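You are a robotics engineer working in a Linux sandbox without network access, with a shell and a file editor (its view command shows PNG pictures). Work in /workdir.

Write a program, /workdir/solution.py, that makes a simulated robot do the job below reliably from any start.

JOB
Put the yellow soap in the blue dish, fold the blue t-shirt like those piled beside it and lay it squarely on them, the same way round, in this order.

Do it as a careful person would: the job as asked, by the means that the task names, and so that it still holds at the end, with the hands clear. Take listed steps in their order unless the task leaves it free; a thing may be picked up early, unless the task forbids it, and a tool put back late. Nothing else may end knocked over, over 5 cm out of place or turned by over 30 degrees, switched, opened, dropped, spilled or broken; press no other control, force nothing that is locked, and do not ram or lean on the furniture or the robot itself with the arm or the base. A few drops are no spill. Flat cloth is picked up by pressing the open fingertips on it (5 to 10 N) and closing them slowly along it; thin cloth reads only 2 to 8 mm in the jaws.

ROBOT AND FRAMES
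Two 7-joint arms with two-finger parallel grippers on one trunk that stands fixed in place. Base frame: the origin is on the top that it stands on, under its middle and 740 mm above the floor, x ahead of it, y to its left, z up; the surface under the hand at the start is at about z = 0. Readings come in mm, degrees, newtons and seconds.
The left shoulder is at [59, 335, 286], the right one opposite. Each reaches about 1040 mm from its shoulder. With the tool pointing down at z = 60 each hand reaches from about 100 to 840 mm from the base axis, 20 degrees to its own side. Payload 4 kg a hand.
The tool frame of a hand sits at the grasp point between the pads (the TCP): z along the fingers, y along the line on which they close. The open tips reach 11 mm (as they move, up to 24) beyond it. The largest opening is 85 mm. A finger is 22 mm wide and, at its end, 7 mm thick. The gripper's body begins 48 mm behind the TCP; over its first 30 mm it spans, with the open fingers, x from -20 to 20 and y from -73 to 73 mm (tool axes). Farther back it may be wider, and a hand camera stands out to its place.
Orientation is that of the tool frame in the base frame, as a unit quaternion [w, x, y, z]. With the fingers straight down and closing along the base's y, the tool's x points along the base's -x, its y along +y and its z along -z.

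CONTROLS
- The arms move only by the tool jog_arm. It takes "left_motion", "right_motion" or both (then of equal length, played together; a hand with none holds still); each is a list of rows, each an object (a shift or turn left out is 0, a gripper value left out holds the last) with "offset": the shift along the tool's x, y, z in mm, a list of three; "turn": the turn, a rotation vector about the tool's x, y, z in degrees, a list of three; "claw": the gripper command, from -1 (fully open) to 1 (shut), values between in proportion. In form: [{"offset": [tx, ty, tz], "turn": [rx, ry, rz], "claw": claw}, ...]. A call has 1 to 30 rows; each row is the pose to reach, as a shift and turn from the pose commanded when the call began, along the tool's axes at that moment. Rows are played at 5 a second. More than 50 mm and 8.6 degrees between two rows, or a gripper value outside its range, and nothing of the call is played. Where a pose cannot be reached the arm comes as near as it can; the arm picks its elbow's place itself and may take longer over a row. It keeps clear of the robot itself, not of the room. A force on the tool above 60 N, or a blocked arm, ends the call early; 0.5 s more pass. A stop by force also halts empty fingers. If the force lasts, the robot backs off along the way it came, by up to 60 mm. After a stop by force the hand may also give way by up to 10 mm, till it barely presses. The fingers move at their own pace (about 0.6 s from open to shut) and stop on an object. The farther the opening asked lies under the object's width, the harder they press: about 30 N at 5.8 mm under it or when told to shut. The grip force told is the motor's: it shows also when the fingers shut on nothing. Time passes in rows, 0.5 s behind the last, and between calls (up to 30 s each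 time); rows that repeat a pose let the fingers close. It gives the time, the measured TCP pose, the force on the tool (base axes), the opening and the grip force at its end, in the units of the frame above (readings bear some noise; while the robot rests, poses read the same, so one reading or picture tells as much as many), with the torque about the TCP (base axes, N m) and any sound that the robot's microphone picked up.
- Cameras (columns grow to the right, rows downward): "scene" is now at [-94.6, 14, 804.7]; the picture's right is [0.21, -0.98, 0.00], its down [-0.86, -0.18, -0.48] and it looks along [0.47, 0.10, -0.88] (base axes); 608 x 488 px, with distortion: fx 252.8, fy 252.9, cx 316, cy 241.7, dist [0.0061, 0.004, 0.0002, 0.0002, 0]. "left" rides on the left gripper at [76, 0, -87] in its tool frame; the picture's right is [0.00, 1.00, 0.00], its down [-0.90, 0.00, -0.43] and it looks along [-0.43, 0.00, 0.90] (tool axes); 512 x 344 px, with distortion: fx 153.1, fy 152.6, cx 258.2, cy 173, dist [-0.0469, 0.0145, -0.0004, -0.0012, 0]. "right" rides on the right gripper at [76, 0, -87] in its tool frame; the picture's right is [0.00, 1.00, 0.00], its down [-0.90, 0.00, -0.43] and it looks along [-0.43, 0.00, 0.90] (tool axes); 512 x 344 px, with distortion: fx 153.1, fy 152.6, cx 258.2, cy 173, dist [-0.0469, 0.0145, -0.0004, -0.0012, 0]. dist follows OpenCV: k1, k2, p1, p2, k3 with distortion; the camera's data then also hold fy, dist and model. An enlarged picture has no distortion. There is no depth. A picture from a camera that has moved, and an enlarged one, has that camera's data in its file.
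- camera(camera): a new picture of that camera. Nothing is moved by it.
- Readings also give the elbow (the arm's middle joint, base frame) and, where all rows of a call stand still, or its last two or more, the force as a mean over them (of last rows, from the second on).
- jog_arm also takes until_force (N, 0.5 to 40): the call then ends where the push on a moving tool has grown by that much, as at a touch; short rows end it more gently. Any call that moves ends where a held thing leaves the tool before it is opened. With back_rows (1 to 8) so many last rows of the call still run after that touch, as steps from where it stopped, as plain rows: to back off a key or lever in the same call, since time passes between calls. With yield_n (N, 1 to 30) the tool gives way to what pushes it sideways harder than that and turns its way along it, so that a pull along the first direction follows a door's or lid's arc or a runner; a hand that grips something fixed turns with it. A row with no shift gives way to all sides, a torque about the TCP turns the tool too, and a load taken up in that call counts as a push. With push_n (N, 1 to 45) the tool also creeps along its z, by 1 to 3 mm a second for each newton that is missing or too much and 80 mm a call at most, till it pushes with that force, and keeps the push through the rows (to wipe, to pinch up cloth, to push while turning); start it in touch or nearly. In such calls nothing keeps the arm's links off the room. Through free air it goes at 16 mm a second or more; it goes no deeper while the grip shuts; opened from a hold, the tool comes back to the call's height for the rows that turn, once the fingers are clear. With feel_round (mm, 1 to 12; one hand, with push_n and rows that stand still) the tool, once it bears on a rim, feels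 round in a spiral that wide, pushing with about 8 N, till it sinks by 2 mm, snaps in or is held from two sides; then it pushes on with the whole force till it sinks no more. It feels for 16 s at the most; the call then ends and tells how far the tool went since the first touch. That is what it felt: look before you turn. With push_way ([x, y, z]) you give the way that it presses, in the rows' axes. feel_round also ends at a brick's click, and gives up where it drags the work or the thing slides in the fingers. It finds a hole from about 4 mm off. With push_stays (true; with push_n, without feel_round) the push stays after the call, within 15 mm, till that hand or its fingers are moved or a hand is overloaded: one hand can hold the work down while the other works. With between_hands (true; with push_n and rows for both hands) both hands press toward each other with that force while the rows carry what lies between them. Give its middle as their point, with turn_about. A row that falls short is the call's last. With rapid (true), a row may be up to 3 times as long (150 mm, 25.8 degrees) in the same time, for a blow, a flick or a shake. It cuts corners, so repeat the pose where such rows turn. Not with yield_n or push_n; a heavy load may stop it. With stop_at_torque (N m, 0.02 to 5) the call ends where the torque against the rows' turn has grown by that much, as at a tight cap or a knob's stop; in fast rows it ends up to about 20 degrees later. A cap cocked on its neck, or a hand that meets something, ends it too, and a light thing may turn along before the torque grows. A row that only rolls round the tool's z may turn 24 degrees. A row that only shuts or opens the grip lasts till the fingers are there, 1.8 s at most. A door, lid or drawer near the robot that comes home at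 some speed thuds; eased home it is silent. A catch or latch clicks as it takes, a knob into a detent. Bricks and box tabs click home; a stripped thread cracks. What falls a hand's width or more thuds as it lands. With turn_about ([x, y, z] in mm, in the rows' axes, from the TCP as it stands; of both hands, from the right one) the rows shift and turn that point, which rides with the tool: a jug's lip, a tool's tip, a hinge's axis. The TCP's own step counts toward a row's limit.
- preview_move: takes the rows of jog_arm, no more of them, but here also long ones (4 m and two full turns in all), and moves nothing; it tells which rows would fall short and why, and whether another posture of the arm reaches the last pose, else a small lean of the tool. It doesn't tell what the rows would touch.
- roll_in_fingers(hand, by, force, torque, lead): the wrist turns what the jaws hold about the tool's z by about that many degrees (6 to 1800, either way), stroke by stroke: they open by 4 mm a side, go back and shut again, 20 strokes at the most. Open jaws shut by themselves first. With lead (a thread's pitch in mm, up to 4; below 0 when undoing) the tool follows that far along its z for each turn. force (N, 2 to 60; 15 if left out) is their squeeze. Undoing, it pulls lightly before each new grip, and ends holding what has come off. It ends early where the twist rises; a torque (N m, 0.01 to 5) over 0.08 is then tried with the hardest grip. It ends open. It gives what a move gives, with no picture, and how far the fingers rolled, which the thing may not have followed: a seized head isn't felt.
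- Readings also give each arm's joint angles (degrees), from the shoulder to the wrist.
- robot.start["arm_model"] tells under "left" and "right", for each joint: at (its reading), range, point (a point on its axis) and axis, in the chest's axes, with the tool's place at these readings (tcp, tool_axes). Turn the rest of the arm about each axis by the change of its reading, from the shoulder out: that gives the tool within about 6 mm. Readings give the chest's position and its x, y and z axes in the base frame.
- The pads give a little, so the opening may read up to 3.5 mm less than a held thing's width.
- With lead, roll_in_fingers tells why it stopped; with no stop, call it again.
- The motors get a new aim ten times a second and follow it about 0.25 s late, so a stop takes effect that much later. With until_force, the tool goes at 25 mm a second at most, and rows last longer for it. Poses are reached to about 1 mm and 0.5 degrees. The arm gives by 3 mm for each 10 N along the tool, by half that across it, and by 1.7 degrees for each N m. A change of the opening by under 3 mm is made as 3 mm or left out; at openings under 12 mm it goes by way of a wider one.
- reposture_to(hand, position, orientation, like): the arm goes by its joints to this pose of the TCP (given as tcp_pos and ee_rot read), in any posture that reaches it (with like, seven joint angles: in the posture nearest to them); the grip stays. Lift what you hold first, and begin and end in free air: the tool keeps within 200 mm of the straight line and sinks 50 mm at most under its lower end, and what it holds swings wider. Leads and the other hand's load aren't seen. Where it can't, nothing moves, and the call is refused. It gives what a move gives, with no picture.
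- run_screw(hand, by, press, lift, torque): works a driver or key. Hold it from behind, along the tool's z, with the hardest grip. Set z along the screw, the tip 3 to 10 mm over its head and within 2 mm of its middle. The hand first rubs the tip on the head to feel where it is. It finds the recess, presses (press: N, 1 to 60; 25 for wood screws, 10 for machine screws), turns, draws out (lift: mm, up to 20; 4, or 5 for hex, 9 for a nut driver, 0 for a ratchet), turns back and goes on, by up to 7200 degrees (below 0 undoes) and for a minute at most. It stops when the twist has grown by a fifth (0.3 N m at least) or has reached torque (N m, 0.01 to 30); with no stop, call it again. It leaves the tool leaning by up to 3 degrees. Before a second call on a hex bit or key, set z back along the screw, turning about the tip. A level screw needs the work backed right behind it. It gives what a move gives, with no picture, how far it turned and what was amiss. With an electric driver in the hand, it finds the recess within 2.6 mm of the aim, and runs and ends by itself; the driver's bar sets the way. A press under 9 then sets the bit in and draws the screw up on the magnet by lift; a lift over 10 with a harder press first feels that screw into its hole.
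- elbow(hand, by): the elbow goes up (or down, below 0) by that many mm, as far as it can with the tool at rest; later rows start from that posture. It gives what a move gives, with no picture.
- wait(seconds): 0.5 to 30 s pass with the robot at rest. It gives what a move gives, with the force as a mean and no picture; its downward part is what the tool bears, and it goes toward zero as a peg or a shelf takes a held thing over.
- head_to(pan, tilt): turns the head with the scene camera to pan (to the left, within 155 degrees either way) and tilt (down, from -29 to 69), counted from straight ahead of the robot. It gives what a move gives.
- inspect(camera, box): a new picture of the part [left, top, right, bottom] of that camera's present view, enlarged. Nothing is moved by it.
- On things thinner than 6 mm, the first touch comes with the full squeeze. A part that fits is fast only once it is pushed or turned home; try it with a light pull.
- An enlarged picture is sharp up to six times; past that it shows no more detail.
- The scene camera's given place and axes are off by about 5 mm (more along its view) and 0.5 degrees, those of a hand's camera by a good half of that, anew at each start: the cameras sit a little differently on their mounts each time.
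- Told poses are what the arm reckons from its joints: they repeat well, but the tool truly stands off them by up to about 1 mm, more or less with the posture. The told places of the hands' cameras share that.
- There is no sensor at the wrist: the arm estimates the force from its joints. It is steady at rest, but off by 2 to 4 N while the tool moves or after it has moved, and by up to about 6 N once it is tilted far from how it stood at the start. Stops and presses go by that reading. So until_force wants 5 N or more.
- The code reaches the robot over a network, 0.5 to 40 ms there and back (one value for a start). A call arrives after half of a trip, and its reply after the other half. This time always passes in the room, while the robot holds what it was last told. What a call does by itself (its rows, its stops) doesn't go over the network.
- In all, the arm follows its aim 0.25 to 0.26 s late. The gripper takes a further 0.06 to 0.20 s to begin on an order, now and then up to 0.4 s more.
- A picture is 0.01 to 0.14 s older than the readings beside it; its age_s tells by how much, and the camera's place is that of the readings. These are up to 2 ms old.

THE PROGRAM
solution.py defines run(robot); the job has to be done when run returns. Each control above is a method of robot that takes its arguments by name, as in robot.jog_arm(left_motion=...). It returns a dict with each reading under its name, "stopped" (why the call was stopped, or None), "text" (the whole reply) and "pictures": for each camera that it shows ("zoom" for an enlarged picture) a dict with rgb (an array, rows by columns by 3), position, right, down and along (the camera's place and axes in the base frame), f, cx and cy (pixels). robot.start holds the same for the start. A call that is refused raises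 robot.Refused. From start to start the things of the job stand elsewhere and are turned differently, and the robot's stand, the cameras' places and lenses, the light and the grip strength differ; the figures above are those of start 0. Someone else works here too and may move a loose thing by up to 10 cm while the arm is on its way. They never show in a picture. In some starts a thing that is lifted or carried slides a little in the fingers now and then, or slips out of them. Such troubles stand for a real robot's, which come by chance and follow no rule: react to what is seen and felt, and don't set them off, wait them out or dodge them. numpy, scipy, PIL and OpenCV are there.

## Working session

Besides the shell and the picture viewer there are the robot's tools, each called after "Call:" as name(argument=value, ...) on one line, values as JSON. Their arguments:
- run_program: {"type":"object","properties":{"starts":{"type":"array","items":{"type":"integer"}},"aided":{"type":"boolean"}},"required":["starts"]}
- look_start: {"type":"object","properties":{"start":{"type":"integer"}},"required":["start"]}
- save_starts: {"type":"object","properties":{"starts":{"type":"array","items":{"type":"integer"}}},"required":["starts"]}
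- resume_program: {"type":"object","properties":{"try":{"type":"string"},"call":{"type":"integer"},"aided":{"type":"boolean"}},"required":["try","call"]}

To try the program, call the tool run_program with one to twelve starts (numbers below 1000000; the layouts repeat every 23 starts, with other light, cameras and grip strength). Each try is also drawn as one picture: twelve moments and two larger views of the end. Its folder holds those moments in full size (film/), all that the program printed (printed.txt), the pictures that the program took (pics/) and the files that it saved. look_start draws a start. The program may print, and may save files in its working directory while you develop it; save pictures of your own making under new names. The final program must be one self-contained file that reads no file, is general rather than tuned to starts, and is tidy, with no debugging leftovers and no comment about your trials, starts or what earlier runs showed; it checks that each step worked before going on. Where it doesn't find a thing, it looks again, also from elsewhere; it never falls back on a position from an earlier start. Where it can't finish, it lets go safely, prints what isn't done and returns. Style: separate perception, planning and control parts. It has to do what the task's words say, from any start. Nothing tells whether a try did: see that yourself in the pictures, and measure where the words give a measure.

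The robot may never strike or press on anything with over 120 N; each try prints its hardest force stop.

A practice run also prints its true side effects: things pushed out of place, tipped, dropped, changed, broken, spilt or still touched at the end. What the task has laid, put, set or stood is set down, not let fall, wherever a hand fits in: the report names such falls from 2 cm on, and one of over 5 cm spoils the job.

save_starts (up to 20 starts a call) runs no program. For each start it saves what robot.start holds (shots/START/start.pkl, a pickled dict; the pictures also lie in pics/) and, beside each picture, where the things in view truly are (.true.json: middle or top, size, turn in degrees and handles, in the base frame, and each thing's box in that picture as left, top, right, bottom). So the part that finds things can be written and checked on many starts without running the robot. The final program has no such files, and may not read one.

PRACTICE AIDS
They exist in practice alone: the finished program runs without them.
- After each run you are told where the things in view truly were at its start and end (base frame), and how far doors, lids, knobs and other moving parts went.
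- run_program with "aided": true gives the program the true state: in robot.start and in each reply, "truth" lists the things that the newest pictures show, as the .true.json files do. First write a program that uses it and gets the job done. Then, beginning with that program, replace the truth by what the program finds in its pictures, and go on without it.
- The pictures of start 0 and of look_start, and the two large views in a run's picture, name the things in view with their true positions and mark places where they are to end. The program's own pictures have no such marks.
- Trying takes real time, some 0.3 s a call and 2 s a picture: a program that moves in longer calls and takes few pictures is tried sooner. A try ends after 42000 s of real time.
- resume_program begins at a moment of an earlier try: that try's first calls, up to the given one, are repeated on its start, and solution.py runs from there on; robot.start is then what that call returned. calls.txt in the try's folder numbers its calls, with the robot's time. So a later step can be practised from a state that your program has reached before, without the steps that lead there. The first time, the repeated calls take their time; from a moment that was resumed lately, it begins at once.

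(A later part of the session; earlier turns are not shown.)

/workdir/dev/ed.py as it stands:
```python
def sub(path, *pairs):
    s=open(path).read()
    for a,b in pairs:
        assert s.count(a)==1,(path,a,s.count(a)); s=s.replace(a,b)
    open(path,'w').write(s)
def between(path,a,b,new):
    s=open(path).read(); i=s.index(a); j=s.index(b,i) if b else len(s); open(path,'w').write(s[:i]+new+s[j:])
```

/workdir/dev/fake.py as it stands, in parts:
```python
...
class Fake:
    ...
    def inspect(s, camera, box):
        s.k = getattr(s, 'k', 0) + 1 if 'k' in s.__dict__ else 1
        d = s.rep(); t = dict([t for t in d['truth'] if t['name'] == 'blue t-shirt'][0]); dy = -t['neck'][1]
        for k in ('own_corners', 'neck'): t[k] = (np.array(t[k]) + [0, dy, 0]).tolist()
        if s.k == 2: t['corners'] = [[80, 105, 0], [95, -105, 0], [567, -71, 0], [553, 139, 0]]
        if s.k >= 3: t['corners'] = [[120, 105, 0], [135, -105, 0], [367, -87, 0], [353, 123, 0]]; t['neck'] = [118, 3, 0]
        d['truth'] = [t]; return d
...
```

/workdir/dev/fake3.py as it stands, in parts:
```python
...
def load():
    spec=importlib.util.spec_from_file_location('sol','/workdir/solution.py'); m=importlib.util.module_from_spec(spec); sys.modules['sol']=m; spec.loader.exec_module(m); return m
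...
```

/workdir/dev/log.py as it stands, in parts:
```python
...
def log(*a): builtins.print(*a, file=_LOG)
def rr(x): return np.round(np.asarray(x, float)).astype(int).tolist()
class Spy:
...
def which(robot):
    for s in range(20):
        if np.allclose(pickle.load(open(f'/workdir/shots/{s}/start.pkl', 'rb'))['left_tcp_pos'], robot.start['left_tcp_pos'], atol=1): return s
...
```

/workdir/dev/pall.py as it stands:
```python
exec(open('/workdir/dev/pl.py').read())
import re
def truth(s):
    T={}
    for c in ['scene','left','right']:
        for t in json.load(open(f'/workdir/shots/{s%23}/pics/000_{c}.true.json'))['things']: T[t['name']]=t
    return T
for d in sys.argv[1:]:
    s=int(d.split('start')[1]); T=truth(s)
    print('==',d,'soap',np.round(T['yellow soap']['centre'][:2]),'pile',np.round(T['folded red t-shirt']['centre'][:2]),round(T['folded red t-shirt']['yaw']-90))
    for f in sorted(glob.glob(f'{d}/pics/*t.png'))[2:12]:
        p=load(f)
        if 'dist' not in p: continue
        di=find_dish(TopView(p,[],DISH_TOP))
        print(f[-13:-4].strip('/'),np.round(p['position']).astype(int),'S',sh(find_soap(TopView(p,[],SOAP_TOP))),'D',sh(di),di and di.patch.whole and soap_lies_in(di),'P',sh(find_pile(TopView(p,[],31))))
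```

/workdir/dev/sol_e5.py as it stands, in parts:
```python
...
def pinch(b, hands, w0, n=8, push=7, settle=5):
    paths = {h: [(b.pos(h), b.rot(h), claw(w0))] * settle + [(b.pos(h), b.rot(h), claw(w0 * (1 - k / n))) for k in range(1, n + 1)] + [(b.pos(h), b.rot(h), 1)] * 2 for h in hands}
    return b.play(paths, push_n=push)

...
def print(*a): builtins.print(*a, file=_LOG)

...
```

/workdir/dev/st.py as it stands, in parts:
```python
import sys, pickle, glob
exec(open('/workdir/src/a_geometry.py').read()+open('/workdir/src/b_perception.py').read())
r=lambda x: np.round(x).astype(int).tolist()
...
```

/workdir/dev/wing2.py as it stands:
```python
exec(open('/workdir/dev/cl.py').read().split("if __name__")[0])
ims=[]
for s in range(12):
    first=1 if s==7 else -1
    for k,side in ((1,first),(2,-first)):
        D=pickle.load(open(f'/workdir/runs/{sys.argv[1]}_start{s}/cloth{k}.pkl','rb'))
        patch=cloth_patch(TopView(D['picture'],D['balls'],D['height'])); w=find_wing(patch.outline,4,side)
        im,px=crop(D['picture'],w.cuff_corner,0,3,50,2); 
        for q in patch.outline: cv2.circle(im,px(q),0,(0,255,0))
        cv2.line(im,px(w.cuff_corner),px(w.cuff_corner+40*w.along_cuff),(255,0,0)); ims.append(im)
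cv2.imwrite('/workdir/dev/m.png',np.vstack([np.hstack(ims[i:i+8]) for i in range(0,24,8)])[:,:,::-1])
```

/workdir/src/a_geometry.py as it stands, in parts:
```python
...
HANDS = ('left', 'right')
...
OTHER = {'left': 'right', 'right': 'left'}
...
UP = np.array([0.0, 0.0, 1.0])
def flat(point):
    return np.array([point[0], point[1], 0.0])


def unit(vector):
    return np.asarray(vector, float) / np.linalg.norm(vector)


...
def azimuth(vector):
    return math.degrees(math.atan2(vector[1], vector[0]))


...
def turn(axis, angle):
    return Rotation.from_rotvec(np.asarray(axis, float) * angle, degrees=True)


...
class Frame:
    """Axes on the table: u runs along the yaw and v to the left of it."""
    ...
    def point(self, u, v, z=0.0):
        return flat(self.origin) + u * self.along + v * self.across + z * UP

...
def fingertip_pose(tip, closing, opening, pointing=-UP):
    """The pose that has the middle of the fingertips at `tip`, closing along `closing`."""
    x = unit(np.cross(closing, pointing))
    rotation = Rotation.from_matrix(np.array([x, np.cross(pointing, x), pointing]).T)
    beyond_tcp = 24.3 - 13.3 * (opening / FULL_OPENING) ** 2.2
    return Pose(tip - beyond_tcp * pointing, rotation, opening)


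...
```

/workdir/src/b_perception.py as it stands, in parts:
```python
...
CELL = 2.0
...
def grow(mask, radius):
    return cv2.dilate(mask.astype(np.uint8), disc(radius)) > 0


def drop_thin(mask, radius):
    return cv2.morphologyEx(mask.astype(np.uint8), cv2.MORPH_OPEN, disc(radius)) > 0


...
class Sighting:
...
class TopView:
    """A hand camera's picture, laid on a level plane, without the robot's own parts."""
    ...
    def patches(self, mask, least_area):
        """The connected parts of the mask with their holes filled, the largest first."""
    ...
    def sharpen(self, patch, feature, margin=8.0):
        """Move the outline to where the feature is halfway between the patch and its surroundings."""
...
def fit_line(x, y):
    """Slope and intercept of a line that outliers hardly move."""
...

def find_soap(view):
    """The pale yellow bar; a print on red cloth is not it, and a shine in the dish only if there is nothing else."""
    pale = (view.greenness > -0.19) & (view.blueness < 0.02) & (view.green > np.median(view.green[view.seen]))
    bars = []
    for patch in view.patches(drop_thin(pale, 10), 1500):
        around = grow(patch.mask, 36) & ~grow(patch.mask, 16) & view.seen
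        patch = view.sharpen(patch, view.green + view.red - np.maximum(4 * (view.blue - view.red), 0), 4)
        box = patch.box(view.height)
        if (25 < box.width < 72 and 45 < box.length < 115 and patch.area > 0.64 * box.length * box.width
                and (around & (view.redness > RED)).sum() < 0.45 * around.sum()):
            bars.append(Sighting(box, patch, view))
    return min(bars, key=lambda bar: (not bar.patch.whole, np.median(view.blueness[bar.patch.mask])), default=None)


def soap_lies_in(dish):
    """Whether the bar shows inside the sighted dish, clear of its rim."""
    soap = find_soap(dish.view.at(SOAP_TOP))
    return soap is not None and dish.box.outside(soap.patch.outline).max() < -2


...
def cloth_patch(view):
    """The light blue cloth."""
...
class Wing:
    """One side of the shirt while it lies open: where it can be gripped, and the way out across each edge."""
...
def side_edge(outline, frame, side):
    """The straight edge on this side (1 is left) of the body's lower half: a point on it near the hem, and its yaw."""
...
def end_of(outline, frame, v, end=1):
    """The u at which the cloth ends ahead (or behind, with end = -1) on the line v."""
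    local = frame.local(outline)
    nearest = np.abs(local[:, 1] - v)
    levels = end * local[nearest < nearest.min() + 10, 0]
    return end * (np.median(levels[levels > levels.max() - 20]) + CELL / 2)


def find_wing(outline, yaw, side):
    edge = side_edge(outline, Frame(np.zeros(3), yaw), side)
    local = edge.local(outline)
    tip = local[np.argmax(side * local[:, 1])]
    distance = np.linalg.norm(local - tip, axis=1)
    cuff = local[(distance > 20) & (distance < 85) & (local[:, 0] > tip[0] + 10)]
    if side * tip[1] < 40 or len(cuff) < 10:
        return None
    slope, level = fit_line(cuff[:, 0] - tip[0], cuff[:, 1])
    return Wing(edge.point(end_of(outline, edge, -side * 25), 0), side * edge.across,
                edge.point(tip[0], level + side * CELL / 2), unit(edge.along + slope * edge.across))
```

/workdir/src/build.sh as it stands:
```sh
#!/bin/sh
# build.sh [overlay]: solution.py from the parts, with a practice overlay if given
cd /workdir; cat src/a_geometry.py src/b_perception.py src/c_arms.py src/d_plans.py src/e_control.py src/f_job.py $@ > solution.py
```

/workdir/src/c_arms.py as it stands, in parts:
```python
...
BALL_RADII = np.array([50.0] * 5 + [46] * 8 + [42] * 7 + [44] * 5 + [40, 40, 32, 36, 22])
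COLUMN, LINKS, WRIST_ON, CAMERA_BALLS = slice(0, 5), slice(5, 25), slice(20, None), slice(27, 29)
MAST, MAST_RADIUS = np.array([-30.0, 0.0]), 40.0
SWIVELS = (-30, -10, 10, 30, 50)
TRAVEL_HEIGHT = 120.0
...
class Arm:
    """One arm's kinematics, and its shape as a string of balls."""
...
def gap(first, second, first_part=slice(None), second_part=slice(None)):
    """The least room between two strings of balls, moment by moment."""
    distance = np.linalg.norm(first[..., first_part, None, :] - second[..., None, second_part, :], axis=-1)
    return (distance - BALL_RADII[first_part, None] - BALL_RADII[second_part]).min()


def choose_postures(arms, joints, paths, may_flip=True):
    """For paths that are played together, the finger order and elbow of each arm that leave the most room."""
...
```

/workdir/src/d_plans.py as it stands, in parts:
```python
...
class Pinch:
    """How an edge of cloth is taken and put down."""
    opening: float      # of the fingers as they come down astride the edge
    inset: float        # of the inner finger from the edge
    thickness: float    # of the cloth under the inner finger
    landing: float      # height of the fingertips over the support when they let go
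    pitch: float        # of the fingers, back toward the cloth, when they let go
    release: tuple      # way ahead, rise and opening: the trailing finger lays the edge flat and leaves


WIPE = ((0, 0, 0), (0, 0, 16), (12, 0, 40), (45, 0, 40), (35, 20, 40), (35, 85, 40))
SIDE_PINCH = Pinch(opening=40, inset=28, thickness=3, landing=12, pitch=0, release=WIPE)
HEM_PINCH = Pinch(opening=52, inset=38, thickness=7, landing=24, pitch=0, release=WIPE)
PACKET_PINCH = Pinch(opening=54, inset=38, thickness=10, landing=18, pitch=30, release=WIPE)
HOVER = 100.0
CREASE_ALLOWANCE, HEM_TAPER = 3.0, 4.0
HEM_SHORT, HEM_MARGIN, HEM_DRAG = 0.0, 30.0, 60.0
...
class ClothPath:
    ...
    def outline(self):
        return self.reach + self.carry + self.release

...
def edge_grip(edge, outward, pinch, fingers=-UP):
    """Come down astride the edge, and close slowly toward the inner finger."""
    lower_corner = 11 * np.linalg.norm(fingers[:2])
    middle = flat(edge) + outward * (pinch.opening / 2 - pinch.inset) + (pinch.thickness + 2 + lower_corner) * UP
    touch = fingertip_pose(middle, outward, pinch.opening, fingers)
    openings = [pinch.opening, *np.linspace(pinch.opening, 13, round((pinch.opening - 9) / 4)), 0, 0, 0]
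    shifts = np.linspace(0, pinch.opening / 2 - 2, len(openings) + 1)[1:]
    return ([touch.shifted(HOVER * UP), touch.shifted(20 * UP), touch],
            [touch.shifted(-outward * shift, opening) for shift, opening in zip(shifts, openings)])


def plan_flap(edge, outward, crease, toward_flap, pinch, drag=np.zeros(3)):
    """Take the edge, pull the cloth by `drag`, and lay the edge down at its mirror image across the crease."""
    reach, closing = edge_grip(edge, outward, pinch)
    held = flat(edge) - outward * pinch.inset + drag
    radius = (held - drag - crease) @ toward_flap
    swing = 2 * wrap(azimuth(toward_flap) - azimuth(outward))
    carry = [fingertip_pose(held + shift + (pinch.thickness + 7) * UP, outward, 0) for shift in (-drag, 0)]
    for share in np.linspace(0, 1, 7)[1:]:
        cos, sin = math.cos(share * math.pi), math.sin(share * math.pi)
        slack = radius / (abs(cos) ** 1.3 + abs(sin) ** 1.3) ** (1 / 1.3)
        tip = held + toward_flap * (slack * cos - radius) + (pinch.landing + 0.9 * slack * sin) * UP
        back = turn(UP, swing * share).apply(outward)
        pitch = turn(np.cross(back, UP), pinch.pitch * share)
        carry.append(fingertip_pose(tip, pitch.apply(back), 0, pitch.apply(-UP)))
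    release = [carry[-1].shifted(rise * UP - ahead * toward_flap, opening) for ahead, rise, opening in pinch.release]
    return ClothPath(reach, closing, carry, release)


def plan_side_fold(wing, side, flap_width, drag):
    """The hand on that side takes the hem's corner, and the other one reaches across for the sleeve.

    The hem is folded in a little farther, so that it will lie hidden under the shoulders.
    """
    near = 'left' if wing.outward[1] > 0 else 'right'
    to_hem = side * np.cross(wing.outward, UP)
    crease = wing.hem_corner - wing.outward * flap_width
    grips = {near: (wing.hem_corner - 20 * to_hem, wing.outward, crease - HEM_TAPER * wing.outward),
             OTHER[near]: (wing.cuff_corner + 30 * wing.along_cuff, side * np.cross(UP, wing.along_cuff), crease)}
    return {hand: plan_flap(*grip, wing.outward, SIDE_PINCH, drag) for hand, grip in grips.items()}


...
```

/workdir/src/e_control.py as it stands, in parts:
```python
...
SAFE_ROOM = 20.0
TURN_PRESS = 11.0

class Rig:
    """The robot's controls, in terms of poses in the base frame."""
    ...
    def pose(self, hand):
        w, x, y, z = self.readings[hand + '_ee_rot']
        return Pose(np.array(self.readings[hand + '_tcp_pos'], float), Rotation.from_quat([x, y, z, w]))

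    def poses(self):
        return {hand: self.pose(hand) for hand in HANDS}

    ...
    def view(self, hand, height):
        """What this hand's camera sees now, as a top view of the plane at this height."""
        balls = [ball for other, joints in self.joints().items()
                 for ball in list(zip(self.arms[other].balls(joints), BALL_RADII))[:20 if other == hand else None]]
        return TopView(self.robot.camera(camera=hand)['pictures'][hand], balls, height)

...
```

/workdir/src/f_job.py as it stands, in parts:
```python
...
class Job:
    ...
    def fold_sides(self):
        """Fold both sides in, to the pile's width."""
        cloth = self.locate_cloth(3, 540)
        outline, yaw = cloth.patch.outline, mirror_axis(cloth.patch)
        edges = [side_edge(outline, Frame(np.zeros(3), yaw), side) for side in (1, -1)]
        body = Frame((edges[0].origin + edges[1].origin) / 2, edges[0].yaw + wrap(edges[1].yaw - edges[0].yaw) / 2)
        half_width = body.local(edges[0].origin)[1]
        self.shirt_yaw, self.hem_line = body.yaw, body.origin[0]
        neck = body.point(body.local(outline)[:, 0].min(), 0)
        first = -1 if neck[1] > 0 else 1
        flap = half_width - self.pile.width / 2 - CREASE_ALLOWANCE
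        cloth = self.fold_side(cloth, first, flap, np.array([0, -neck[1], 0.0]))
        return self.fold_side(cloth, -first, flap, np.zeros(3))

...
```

View /workdir/dev/m.png

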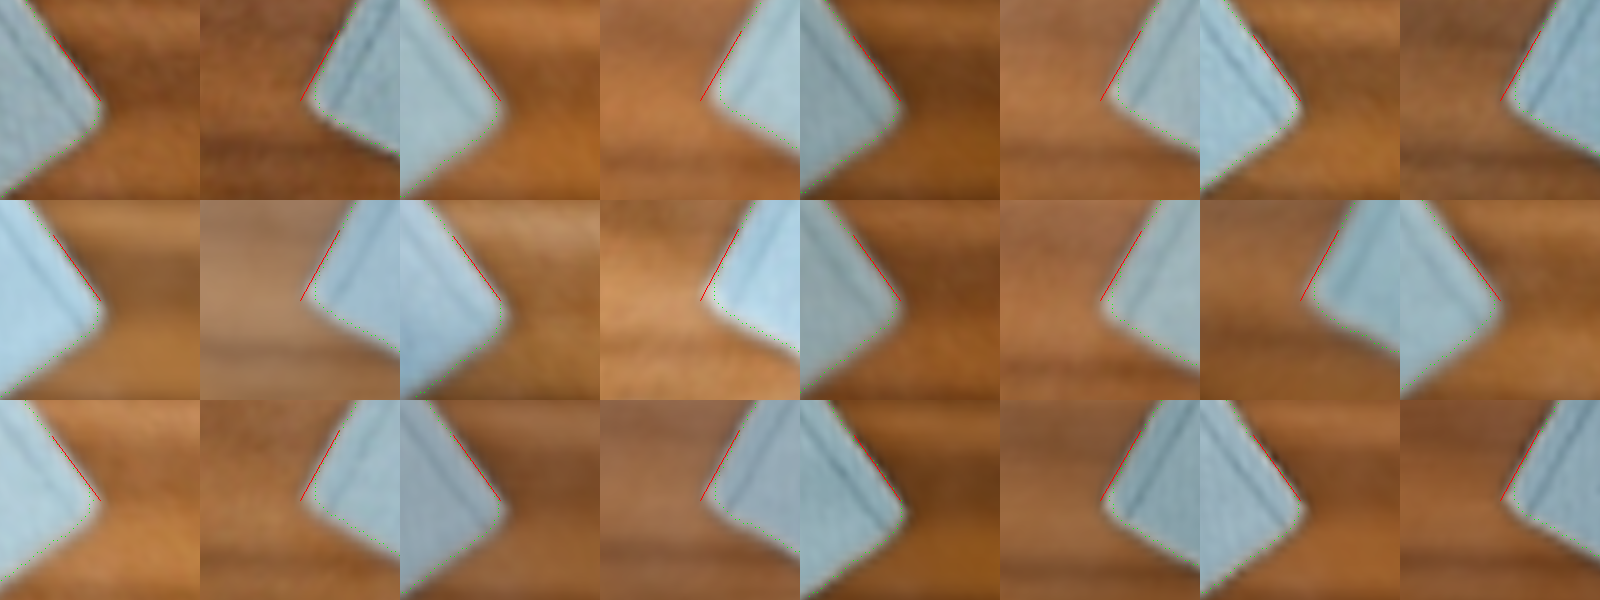

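```bash
cd /workdir; python - <<'EOF'
exec(open('dev/ed.py').read())
between('src/b_perception.py','def find_soap(view):','def soap_lies_in','''def find_soap(view):
    """The pale yellow bar, brighter than what is round it; a shine in the dish counts only if there is nothing else."""
    pale = (view.greenness > -0.19) & (view.blueness < 0.02) & (view.green > np.median(view.green[view.seen]))
    bars = []
    for patch in view.patches(drop_thin(pale, 10), 1500):
        patch = view.sharpen(patch, view.green + view.red - np.maximum(4 * (view.blue - view.red), 0), 4)
        box, around = patch.box(view.height), grow(patch.mask, 24) & ~grow(patch.mask, 8) & view.seen
        if (25 < box.width < 72 and 45 < box.length < 115 and patch.area > 0.64 * box.length * box.width
                and around.any() and np.median(view.red[around]) < 0.87 * np.median(view.red[patch.mask])):
            bars.append(Sighting(box, patch, view))
    return min(bars, key=lambda bar: (not bar.patch.whole, np.median(view.blueness[bar.patch.mask])), default=None)


''')
between('src/b_perception.py','def find_wing(',None,'''def find_wing(outline, yaw, side):
    edge = side_edge(outline, Frame(np.zeros(3), yaw), side)
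    local = edge.local(outline)
    tip = local[np.argmax(side * local[:, 1])]
    distance = np.linalg.norm(local - tip, axis=1)
    cuff, top = (local[(distance > 20) & (distance < 85) & (way * (local[:, 0] - tip[0]) > 5)] for way in (1, -1))
    if side * tip[1] < 40 or min(len(cuff), len(top)) < 10:
        return None
    (slope, level), (top_slope, top_level) = fit_line(*cuff.T), fit_line(*top.T)
    corner = np.clip((top_level - level) / (slope - top_slope), tip[0] - 20, tip[0] + 20)
    return Wing(edge.point(end_of(outline, edge, -side * 25), 0), side * edge.across,
                edge.point(corner, level + slope * corner + side * CELL / 2), unit(edge.along + slope * edge.across))
''')
sub('src/d_plans.py',
('''    landing: float      # height''','''    tilt: float         # of the fingers, so that the outer one reaches the table and catches every layer
    landing: float      # height'''),
('thickness=3, landing','thickness=3, tilt=4.5, landing'),('thickness=7, landing','thickness=7, tilt=7, landing'),('thickness=10, landing','thickness=10, tilt=0, landing'),
('''    lower_corner = 11 * np.linalg.norm(fingers[:2])
    middle = flat(edge) + outward * (pinch.opening / 2 - pinch.inset) + (pinch.thickness + 2 + lower_corner) * UP
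    touch = fingertip_pose(middle, outward, pinch.opening, fingers)
''','''    lower_corner, tilt = 11 * np.linalg.norm(fingers[:2]), turn(np.cross(UP, outward), pinch.tilt)
    middle = flat(edge) + outward * (pinch.opening / 2 - pinch.inset) + (pinch.thickness + 2 + lower_corner) * UP
    touch = fingertip_pose(middle, tilt.apply(outward), pinch.opening, tilt.apply(fingers))
'''),
('wing.cuff_corner + 30 * wing.along_cuff','wing.cuff_corner + CUFF_MARGIN * wing.along_cuff'),
('CREASE_ALLOWANCE, HEM_TAPER = 3.0, 4.0','CUFF_MARGIN, CREASE_ALLOWANCE, HEM_TAPER = 9.0, 3.0, 4.0'))
sub('src/e_control.py',('TURN_PRESS = 11.0','TURN_PRESS = 10.0'))
exec(open('src/a_geometry.py').read())
o=np.array([0,1.,0]); t=turn(np.cross(UP,o),5); print(t.apply(o),t.apply(-UP))
EOF
python dev/wing2.py 013; python dev/pall.py runs/013_start9 runs/013_start0 runs/013_start5 | cut -c1-170
```

```text
[ 0.          0.9961947  -0.08715574] [ 0.         -0.08715574 -0.9961947 ]
== runs/013_start9 soap [403. 355.] pile [249. 512.] -4
009_left [376 487 499] S (405 357 y180 76x50) D (497 569 y90 122x92) False P (251 514 y-3 234x210)
012_left [271 536 380] S (403 359 y3 77x55) D None None P (250 514 y-5 232x210)
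022_left [512 578 228] S None D (495 570 y90 122x92) False P None
025_left [336 928 226] S None D None None P None
029_left [375 488 500] S (404 359 y2 76x51) D (496 570 y90 122x92) False P (251 514 y-4 233x210)
033_left [336 929 226] S None D None None P None
038_right [345  32 500] S None D None None P None
043_right [ 376 -487  500] S None D None None P None
050_left [194 678 499] S (403 361 y2 79x59) D (494 571 y90 124x98) False P (248 513 y-5 235x209)
054_left [420 363 225] S (404 356 y2 76x46) D None None P None
== runs/013_start0 soap [492. 411.] pile [199. 526.] 5
009_left [375 487 500] S (490 416 y155 79x47) D (492 573 y90 122x92) False P (199 532 y5 231x210)
012_left [215 557 379] S (486 415 y156 79x46) D (473 537 y144 122x61*) False P (196 529 y3 230x210)
022_left [507 581 228] S (493 420 y156 77x58*) D (494 572 y90 124x92) False P None
025_left [510 422 226] S (493 413 y155 76x46) D (495 570 y90 130x92) False P None
028_left [504 406 175] S (493 411 y155 75x46) D (495 568 y90 134x92*) False P None
035_left [493 566 160] S (493 502 y180 70x40*) D (492 572 y90 120x92*) False P None
042_left [509 580 228] S (492 572 y90 78x48) D (495 572 y90 126x94) True P None
049_right [389 137 544] S (498 575 y90 74x56) D (492 566 y90 136x96) True P (200 531 y5 232x217)
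065_right [355  87 547] S (499 576 y90 76x54) D (495 566 y90 136x94) True P (200 532 y5 233x216*)
079_right [366  18 547] S None D None None P (189 497 y10 206x153*)
== runs/013_start5 soap [496. 413.] pile [248. 542.] 32
009_left [374 487 500] S (498 414 y166 79x48) D (495 570 y90 124x92) False P (249 544 y32 235x212)
012_left [266 566 380] S (498 417 y166 81x50) D (477 548 y138 137x78*) False P (249 544 y31 234x211)
021_left [510 579 228] S (500 419 y165 77x61*) D (496 570 y90 124x94) False P None
023_left [516 422 226] S (497 413 y165 76x45) D (495 567 y90 128x92) False P None
028_left [509 408 175] S (496 412 y165 76x45) D (494 566 y90 134x92*) False P None
035_left [495 566 159] S (500 500 y180 72x38*) D (496 570 y90 118x92*) False P None
044_left [511 579 228] S (497 568 y90 76x46) D (495 570 y90 128x94) True P None
050_right [398 134 544] S (490 569 y90 76x52) D (482 564 y90 138x104) True P (240 543 y33 239x220)
067_right [351  88 547] S (489 567 y90 76x50) D (485 550 y90 114x94) True P (237 535 y35 227x210*)
083_right [363  21 547] S (490 554 y90 48x48*) D (485 535 y180 94x86*) False P None
```

View /workdir/dev/m.png

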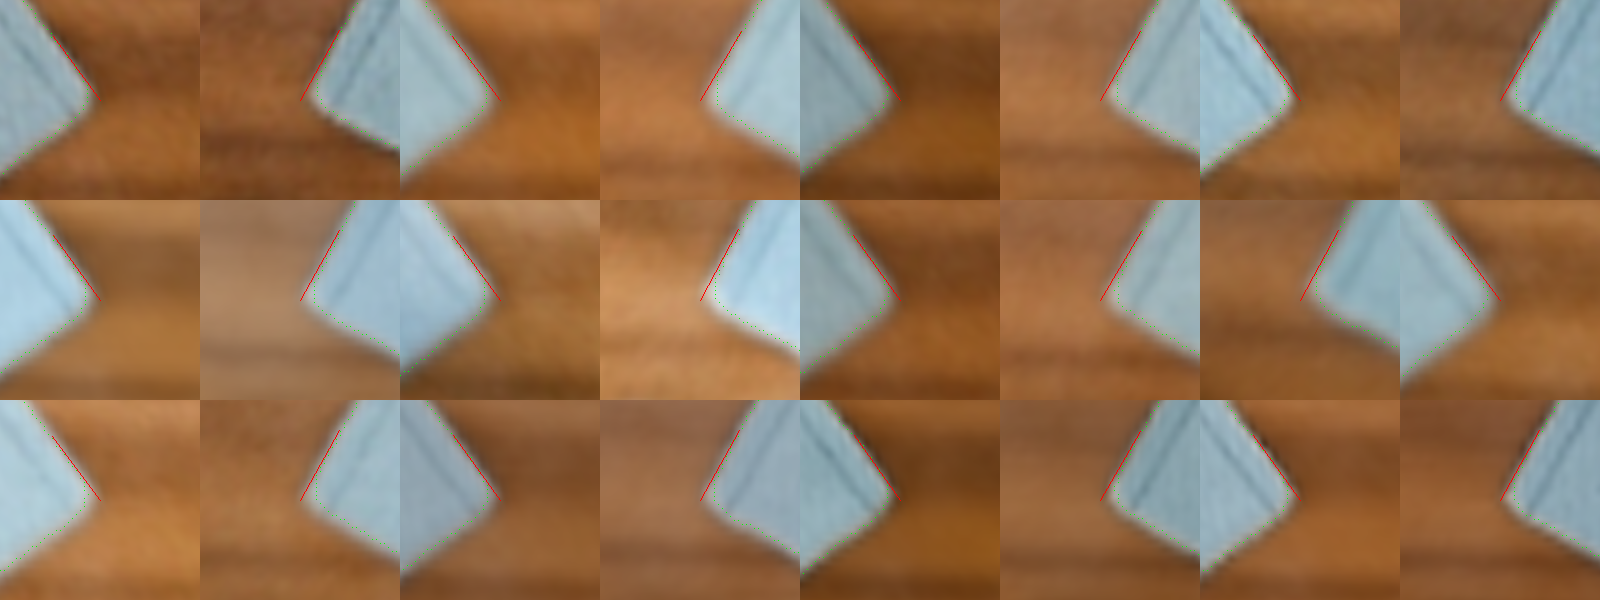

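```bash
cd /workdir; sed -i 's/HEM_TAPER = 9.0, 3.0, 4.0/HEM_TAPER = 7.0, 3.0, 4.0/' src/d_plans.py
cat >> dev/log.py <<'EOF'
def zoom_at(rig, name, point, half=60, cam='scene'):
    if 'Fake' in type(rig.robot.r).__name__: return
    p = rig.robot.start['pictures'][cam]; d = point - np.array(p['position'])
    c = p['cx'] + p['f'] * (d @ p['right']) / (d @ p['along']); r = p['cy'] + p['f'] * (d @ p['down']) / (d @ p['along'])
    p = rig.robot.inspect(camera=cam, box=[max(int(c - half), 0), max(int(r - half), 0), int(c + half), int(r + half)])['pictures']['zoom']; cv2.imwrite(f'v_{name}.png', p['rgb'][:, :, ::-1])
def tips(rig): return {h: p.position + 24 * p.rotation.apply(UP) for h, p in rig.poses().items()}
def sample(rig, name, frame=None):
    T = tips(rig); mid = (T['left'] + T['right']) / 2
    zoom_at(rig, name, mid - 100 * UP, 80); t = TRUTH.get('blue t-shirt')
    F = frame or Frame(mid, azimuth(T['left'] - T['right']) - 90)
    if t and 'neck' in t: log('SAMPLE', name, rig.readings['clock'], 'tips', *[rr([*F.local(T[h]), T[h][2]]) for h in HANDS], 'neck', rr([*F.local(np.array(t['neck'])), t['neck'][2]]), 'own', *[rr([*F.local(np.array(q)), q[2]]) for q in t['own_corners']])
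EOF
cat > dev/o_v3.py <<'EOF'
V = {}
_carry = Rig.carry
def carry(self, paths):
    n = len(paths['left'])
    def part(a, b): _carry(self, {h: p[a:b] for h, p in paths.items()})
    if n != 16:
        STATE['c'] = STATE.get('c', 0) + 1
        _carry(self, paths)
        if 'Fake' not in type(self.robot.r).__name__:
            for h in HANDS:
                if self.pose(h).position[0] < 400:
                    p = self.robot.inspect(camera=h, box=[178, 120, 338, 250])['pictures']['zoom']; cv2.imwrite(f'v_g{STATE["c"]}{h[0]}.png', p['rgb'][:, :, ::-1])
        return
    if V['lay'] == 'S':
        cuts = [0, 3, 4, 5, 7, 8, 9, 10, 11, 12, 13, 16]
    else:
        cuts = [0, 7, 8, 8, 8, 9, 16]
    for k, (a, b) in enumerate(zip(cuts, cuts[1:])):
        part(min(a, b - 1), b); sample(self, f'l{k:02d}', V['job'].pile if b > 6 else None)
Rig.carry = carry
_init = Job.__init__
def init(self, robot): _init(self, robot); V['job'] = self
Job.__init__ = init
_run = run
def run(robot):
    k = which(robot); V['lay'] = 'WS'[k % 3 == 1]
    if k in (1, 3, 5, 7): globals()['CUFF_MARGIN'] = 36.0
    log(k, V, CUFF_MARGIN)
    try: _run(Spy(robot))
    except Exception: log(traceback.format_exc())
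EOF
src/build.sh dev/log.py dev/o_v3.py; mkdir -p /tmp/f; cd /tmp/f; python /workdir/dev/fake3.py 1 7 0; tail -5 log.txt; grep -c Traceback log.txt
```

```text
1 time 272 [97, 129, 165, 191, 250] calls 98 repostures 24 cpu 4 ['call 28 gap 192 limit -1', 'call 30 gap 192 limit 1', 'call 45 gap 6 limit 41', 'call 46 gap 7 limit 46']
7 time 273 [96, 129, 169, 195, 253] calls 100 repostures 25 cpu 4 []
0 time 114 [100] calls 41 repostures 10 cpu 2 ['call 28 gap 192 limit -1', 'call 30 gap 192 limit 1']
    flipped = self.approach({hand: path.outline() for hand, path in paths.items()})
  File "/workdir/solution.py", line 836, in approach
    raise Failure('the arms cannot reach there')
sol.Failure: the arms cannot reach there

1
```

```bash
cd /workdir; cat > dev/room.py <<'EOF'
import sys, pickle, glob
exec(''.join(open(f'/workdir/src/{f}.py').read() for f in ('a_geometry','b_perception','c_arms','d_plans')))
r=lambda x: np.round(x).astype(int).tolist()
def parts(arms,sw):
    o=''
    for h,s in sw.items():
        a=arms[h]; J=np.array(s.joints); lim=np.minimum(J-a.range[:,0],a.range[:,1]-J); b=s.balls
        tm=(np.linalg.norm(b[...,:2]-MAST,axis=-1)-BALL_RADII-MAST_RADIUS); tt=b[...,2]-BALL_RADII
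        o+=f" {h[0]}: lim {round(lim.min())}@j{np.unravel_index(lim.argmin(),lim.shape)[1]+1} mast {round(tm.min())} col {round(gap(b,b,COLUMN,WRIST_ON))}"
    A,B=sw['left'].balls,sw['right'].balls; d=np.linalg.norm(A[:,:,None]-B[:,None],axis=-1)-BALL_RADII[:,None]-BALL_RADII
    return o+f" between {round(d.min())} at {[int(i) for i in np.unravel_index(d.argmin(),d.shape)]}"
if __name__=='__main__':
  for s in map(int,sys.argv[1:]):
    st=pickle.load(open(f'/workdir/shots/{s}/start.pkl','rb')); arms={h:Arm(st,h) for h in HANDS}; J={h:np.array(st[h+'_joint angles']) for h in HANDS}
    first=1 if s==7 else -1
    for k,side in ((1,first),(2,-first)):
        D=pickle.load(open(f'/workdir/runs/013_start{s}/cloth{k}.pkl','rb'))
        patch=cloth_patch(TopView(D['picture'],D['balls'],D['height'])); w=find_wing(patch.outline,4,side)
        for CUFF_MARGIN in (36,7):
            P=plan_side_fold(w,side,76,np.array([0,-D['truth']['blue t-shirt']['neck'][1]*(k==1),0]))
            sw,room=choose_postures(arms,J,{h:p.outline() for h,p in P.items()})
            print(s,k,CUFF_MARGIN,r(w.cuff_corner[:2]),round(room),parts(arms,sw) if sw else None)
EOF
python dev/room.py 0 1 4 5 7
```

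```text
0 1 36 [202, -223] 28  r: lim 40@j6 mast 257 col 440 l: lim 8@j4 mast 124 col 179 between 28 at [4, 20, 7]
0 1 7 [202, -223] 10  r: lim 40@j6 mast 257 col 440 l: lim 4@j4 mast 109 col 154 between 10 at [4, 20, 7]
0 2 36 [162, 300] 4  l: lim 44@j6 mast 256 col 386 r: lim 13@j4 mast 101 col 209 between 4 at [1, 7, 20]
0 2 7 [162, 300] -22  l: lim 44@j6 mast 256 col 386 r: lim 8@j4 mast 86 col 182 between -22 at [2, 6, 20]
1 1 36 [205, -222] 30  r: lim 40@j6 mast 257 col 441 l: lim 8@j4 mast 125 col 179 between 30 at [4, 20, 7]
1 1 7 [205, -222] 11  r: lim 40@j6 mast 257 col 441 l: lim 4@j4 mast 110 col 154 between 11 at [4, 20, 7]
1 2 36 [175, 303] 4  l: lim 43@j6 mast 256 col 395 r: lim 14@j4 mast 107 col 214 between 4 at [1, 7, 20]
1 2 7 [175, 303] -18  l: lim 43@j6 mast 256 col 395 r: lim 10@j4 mast 92 col 188 between -18 at [2, 6, 20]
4 1 36 [202, -225] 27  r: lim 40@j6 mast 257 col 442 l: lim 9@j4 mast 123 col 181 between 27 at [4, 20, 7]
4 1 7 [202, -225] 9  r: lim 40@j6 mast 257 col 442 l: lim 4@j4 mast 109 col 156 between 9 at [4, 20, 7]
4 2 36 [171, 304] 2  l: lim 43@j6 mast 256 col 395 r: lim 15@j4 mast 105 col 216 between 2 at [1, 7, 20]
4 2 7 [171, 304] -21  l: lim 43@j6 mast 256 col 395 r: lim 10@j4 mast 90 col 190 between -21 at [2, 6, 20]
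5 1 36 [201, -222] 29  r: lim 41@j6 mast 257 col 437 l: lim 8@j4 mast 123 col 177 between 29 at [4, 20, 7]
5 1 7 [201, -222] 11  r: lim 41@j6 mast 257 col 437 l: lim 4@j4 mast 108 col 152 between 11 at [4, 20, 7]
5 2 36 [158, 297] 5  l: lim 44@j4 mast 256 col 375 r: lim 13@j4 mast 101 col 210 between 5 at [2, 6, 20]
5 2 7 [158, 297] -21  l: lim 44@j4 mast 256 col 375 r: lim 9@j4 mast 85 col 183 between -21 at [2, 6, 20]
7 1 36 [161, 251] 19  l: lim 43@j6 mast 257 col 403 r: lim 12@j4 mast 103 col 203 between 19 at [4, 6, 20]
7 1 7 [161, 251] 1  l: lim 43@j6 mast 257 col 403 r: lim 7@j4 mast 88 col 176 between 1 at [4, 6, 20]
7 2 36 [210, -287] 13  r: lim 40@j6 mast 257 col 439 l: lim 10@j4 mast 123 col 190 between 13 at [1, 20, 8]
7 2 7 [210, -287] -13  r: lim 40@j6 mast 257 col 439 l: lim 6@j4 mast 109 col 165 between -13 at [1, 20, 7]
```

```bash
cd /workdir; python - <<'EOF'
exec(open('dev/ed.py').read())
sub('src/d_plans.py',
('def plan_flap(edge, outward, crease, toward_flap, pinch, drag=np.zeros(3)):','def plan_flap(edge, outward, crease, toward_flap, pinch, drag, fingers=-UP):'),
('    reach, closing = edge_grip(edge, outward, pinch)\n    held','    reach, closing = edge_grip(edge, outward, pinch, fingers)\n    held'),
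('''    grips = {near: (wing.hem_corner - 20 * to_hem, wing.outward, crease - HEM_TAPER * wing.outward),
             OTHER[near]: (wing.cuff_corner + CUFF_MARGIN * wing.along_cuff, side * np.cross(UP, wing.along_cuff), crease)}
    return {hand: plan_flap(*grip, wing.outward, SIDE_PINCH, drag) for hand, grip in grips.items()}
''','''    return {near: plan_flap(wing.hem_corner - 20 * to_hem, wing.outward, crease - HEM_TAPER * wing.outward,
                            wing.outward, SIDE_PINCH, drag),
            OTHER[near]: plan_flap(wing.cuff_corner + CUFF_MARGIN * wing.along_cuff, side * np.cross(UP, wing.along_cuff),
                                   crease, wing.outward, CUFF_PINCH, drag, -unit(UP + CUFF_LEAN * wing.along_cuff))}
'''),
('HEM_PINCH = ','CUFF_PINCH = SIDE_PINCH\nCUFF_LEAN = 0.0\nHEM_PINCH = '))
sub('dev/room.py',('for CUFF_MARGIN in (36,7):','for CUFF_MARGIN,tilt,CUFF_LEAN in ((36,0,0),(36,4.5,0),(42,4.5,0.03),(7,0,0),(7,0,.04),(7,4.5,.1)):\n            CUFF_PINCH=replace(SIDE_PINCH,tilt=tilt); SWIVELS=(-30,-10,10,30,50,70)'),('print(s,k,CUFF_MARGIN,','print(s,k,CUFF_MARGIN,tilt,CUFF_LEAN,'))
EOF
python dev/room.py 0 5 7
```

```text
0 1 36 0 0 [202, -223] 41  r: lim 30@j6 mast 257 col 441 l: lim 8@j4 mast 127 col 179 between 41 at [4, 20, 7]
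0 1 36 4.5 0 [202, -223] 41  r: lim 30@j6 mast 257 col 441 l: lim 8@j4 mast 124 col 179 between 41 at [4, 20, 7]
0 1 42 4.5 0.03 [202, -223] 45  r: lim 30@j6 mast 257 col 441 l: lim 9@j4 mast 124 col 185 between 45 at [4, 20, 7]
0 1 7 0 0 [202, -223] 22  r: lim 30@j6 mast 257 col 441 l: lim 4@j4 mast 110 col 154 between 22 at [4, 21, 6]
0 1 7 0 0.04 [202, -223] 22  r: lim 30@j6 mast 257 col 441 l: lim 4@j4 mast 109 col 154 between 22 at [4, 21, 6]
0 1 7 4.5 0.1 [202, -223] 22  r: lim 30@j6 mast 257 col 441 l: lim 4@j4 mast 101 col 154 between 22 at [4, 21, 6]
0 2 36 0 0 [162, 300] 26  l: lim 33@j6 mast 256 col 387 r: lim 13@j4 mast 104 col 209 between 26 at [1, 6, 21]
0 2 36 4.5 0 [162, 300] 12  l: lim 33@j6 mast 256 col 387 r: lim 13@j4 mast 101 col 209 between 12 at [2, 6, 20]
0 2 42 4.5 0.03 [162, 300] 27  l: lim 33@j6 mast 256 col 387 r: lim 14@j4 mast 102 col 214 between 27 at [2, 6, 20]
0 2 7 0 0 [162, 300] 3  l: lim 33@j6 mast 256 col 387 r: lim 8@j4 mast 89 col 182 between 3 at [1, 5, 21]
0 2 7 0 0.04 [162, 300] 6  l: lim 33@j6 mast 256 col 387 r: lim 8@j4 mast 86 col 182 between 6 at [3, 5, 21]
0 2 7 4.5 0.1 [162, 300] 6  l: lim 33@j6 mast 256 col 387 r: lim 8@j4 mast 79 col 182 between 6 at [3, 5, 21]
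5 1 36 0 0 [201, -222] 42  r: lim 31@j6 mast 257 col 438 l: lim 8@j4 mast 127 col 177 between 42 at [4, 20, 7]
5 1 36 4.5 0 [201, -222] 42  r: lim 31@j6 mast 257 col 438 l: lim 8@j4 mast 123 col 177 between 42 at [4, 20, 7]
5 1 42 4.5 0.03 [201, -222] 46  r: lim 31@j6 mast 257 col 438 l: lim 9@j4 mast 124 col 182 between 46 at [4, 20, 7]
5 1 7 0 0 [201, -222] 22  r: lim 31@j6 mast 257 col 438 l: lim 4@j4 mast 108 col 152 between 22 at [4, 21, 6]
5 1 7 0 0.04 [201, -222] 22  r: lim 31@j6 mast 257 col 438 l: lim 4@j4 mast 108 col 152 between 22 at [4, 21, 6]
5 1 7 4.5 0.1 [201, -222] 22  r: lim 31@j6 mast 257 col 438 l: lim 4@j4 mast 100 col 152 between 22 at [4, 21, 6]
5 2 36 0 0 [158, 297] 28  l: lim 33@j6 mast 256 col 376 r: lim 13@j4 mast 103 col 210 between 28 at [1, 6, 21]
5 2 36 4.5 0 [158, 297] 13  l: lim 33@j6 mast 256 col 376 r: lim 13@j4 mast 101 col 210 between 13 at [2, 6, 20]
5 2 42 4.5 0.03 [158, 297] 27  l: lim 33@j6 mast 256 col 376 r: lim 14@j4 mast 101 col 216 between 27 at [2, 6, 20]
5 2 7 0 0 [158, 297] 4  l: lim 33@j6 mast 256 col 376 r: lim 9@j4 mast 88 col 183 between 4 at [1, 5, 21]
5 2 7 0 0.04 [158, 297] 7  l: lim 33@j6 mast 256 col 376 r: lim 9@j4 mast 85 col 183 between 7 at [3, 5, 21]
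5 2 7 4.5 0.1 [158, 297] 7  l: lim 33@j6 mast 256 col 376 r: lim 8@j4 mast 78 col 183 between 7 at [3, 5, 21]
7 1 36 0 0 [161, 251] 30  l: lim 32@j6 mast 256 col 404 r: lim 12@j4 mast 106 col 203 between 30 at [4, 6, 20]
7 1 36 4.5 0 [161, 251] 30  l: lim 32@j6 mast 256 col 404 r: lim 12@j4 mast 103 col 203 between 30 at [4, 6, 20]
7 1 42 4.5 0.03 [161, 251] 34  l: lim 32@j6 mast 256 col 404 r: lim 13@j4 mast 104 col 209 between 34 at [4, 6, 20]
7 1 7 0 0 [161, 251] 7  l: lim 32@j6 mast 256 col 404 r: lim 7@j4 mast 91 col 176 between 7 at [4, 5, 21]
7 1 7 0 0.04 [161, 251] 7  l: lim 32@j6 mast 256 col 404 r: lim 7@j4 mast 87 col 176 between 7 at [4, 5, 21]
7 1 7 4.5 0.1 [161, 251] 7  l: lim 32@j6 mast 256 col 404 r: lim 7@j4 mast 80 col 176 between 7 at [4, 5, 21]
7 2 36 0 0 [210, -287] 33  r: lim 30@j6 mast 257 col 439 l: lim 10@j4 mast 125 col 190 between 33 at [3, 20, 7]
7 2 36 4.5 0 [210, -287] 21  r: lim 30@j6 mast 257 col 439 l: lim 10@j4 mast 123 col 190 between 21 at [2, 20, 7]
7 2 42 4.5 0.03 [210, -287] 36  r: lim 30@j6 mast 257 col 439 l: lim 11@j4 mast 124 col 195 between 36 at [2, 20, 7]
7 2 7 0 0 [210, -287] 14  r: lim 30@j6 mast 257 col 439 l: lim 6@j4 mast 112 col 165 between 14 at [2, 20, 7]
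7 2 7 0 0.04 [210, -287] 15  r: lim 30@j6 mast 257 col 439 l: lim 6@j4 mast 109 col 165 between 15 at [3, 20, 7]
7 2 7 4.5 0.1 [210, -287] 15  r: lim 30@j6 mast 257 col 439 l: lim 6@j4 mast 102 col 165 between 15 at [3, 20, 7]
```

```bash
cd /workdir; python - <<'EOF'
exec(open('dev/ed.py').read())
sub('src/d_plans.py',
('def plan_flap(edge, outward, crease, toward_flap, pinch, drag, fingers=-UP):','def plan_flap(edge, outward, crease, toward_flap, pinch, drag):'),
('    reach, closing = edge_grip(edge, outward, pinch, fingers)\n    held','    reach, closing = edge_grip(edge, outward, pinch)\n    held'),
('CUFF_PINCH, drag, -unit(UP + CUFF_LEAN * wing.along_cuff))}','CUFF_PINCH, drag)}'),('CUFF_LEAN = 0.0\n',''),('HEM_TAPER = 7.0,','HEM_TAPER = 42.0,'))
sub('src/c_arms.py',('SWIVELS = (-30, -10, 10, 30, 50)','SWIVELS = (-30, -10, 10, 30, 50, 70)'))
sub('src/f_job.py',('np.array([0, -neck[1], 0.0])','np.array([0, first * 10 - neck[1], 0.0])'))
sub('dev/o_v3.py',("if k in (1, 3, 5, 7): globals()['CUFF_MARGIN'] = 36.0","if k in (1, 7, 11): globals().update(CUFF_MARGIN=7.0, CUFF_PINCH=replace(SIDE_PINCH, tilt=0))"))
EOF
src/build.sh dev/log.py dev/o_v3.py; cd /tmp/f; for s in 0 1 2 3 4 5 6 7 8 9 10 11; do python /workdir/dev/fake3.py $s; grep -A8 Traceback log.txt | tail -2; done
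```

```text
0 time 276 [102, 135, 170, 197, 255] calls 95 repostures 25 cpu 4 ['call 29 gap 192 limit -1', 'call 31 gap 192 limit 1', 'call 41 gap 243 limit -1']
1 time 272 [98, 130, 166, 192, 251] calls 98 repostures 24 cpu 4 ['call 28 gap 192 limit -1', 'call 30 gap 192 limit 1', 'call 40 gap 243 limit -1']
2 time 259 [91, 121, 157, 183, 238] calls 90 repostures 21 cpu 4 ['call 27 gap 187 limit -1', 'call 29 gap 187 limit 1', 'call 37 gap 238 limit -1']
3 time 259 [92, 121, 157, 183, 239] calls 90 repostures 21 cpu 4 ['call 27 gap 188 limit -1', 'call 29 gap 188 limit 1', 'call 37 gap 239 limit -1']
4 time 263 [92, 121, 157, 183, 242] calls 95 repostures 21 cpu 4 ['call 27 gap 188 limit -1', 'call 29 gap 188 limit 1', 'call 37 gap 239 limit -1']
5 time 272 [98, 131, 167, 193, 250] calls 93 repostures 24 cpu 4 ['call 28 gap 192 limit -1', 'call 30 gap 192 limit 1', 'call 40 gap 243 limit -1']
6 time 262 [95, 124, 160, 186, 242] calls 91 repostures 22 cpu 4 ['call 28 gap 187 limit -1', 'call 30 gap 187 limit 1', 'call 38 gap 238 limit -1']
7 time 270 [96, 129, 167, 193, 250] calls 99 repostures 24 cpu 5 ['call 37 gap 9 limit 19', 'call 52 gap 262 limit 2', 'call 60 gap 61 limit 2']
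8 time 262 [92, 122, 158, 184, 240] calls 90 repostures 21 cpu 4 ['call 27 gap 188 limit -1', 'call 29 gap 188 limit 1', 'call 37 gap 240 limit -1']
9 time 261 [92, 121, 157, 183, 240] calls 91 repostures 21 cpu 5 ['call 27 gap 188 limit -1', 'call 29 gap 188 limit 1', 'call 37 gap 238 limit -1']
10 time 274 [98, 130, 166, 193, 253] calls 98 repostures 24 cpu 4 ['call 28 gap 192 limit -1', 'call 30 gap 192 limit 1', 'call 40 gap 243 limit -1']
11 time 264 [95, 125, 161, 187, 243] calls 91 repostures 22 cpu 4 ['call 28 gap 187 limit -1', 'call 30 gap 187 limit 1', 'call 38 gap 238 limit -1']
```

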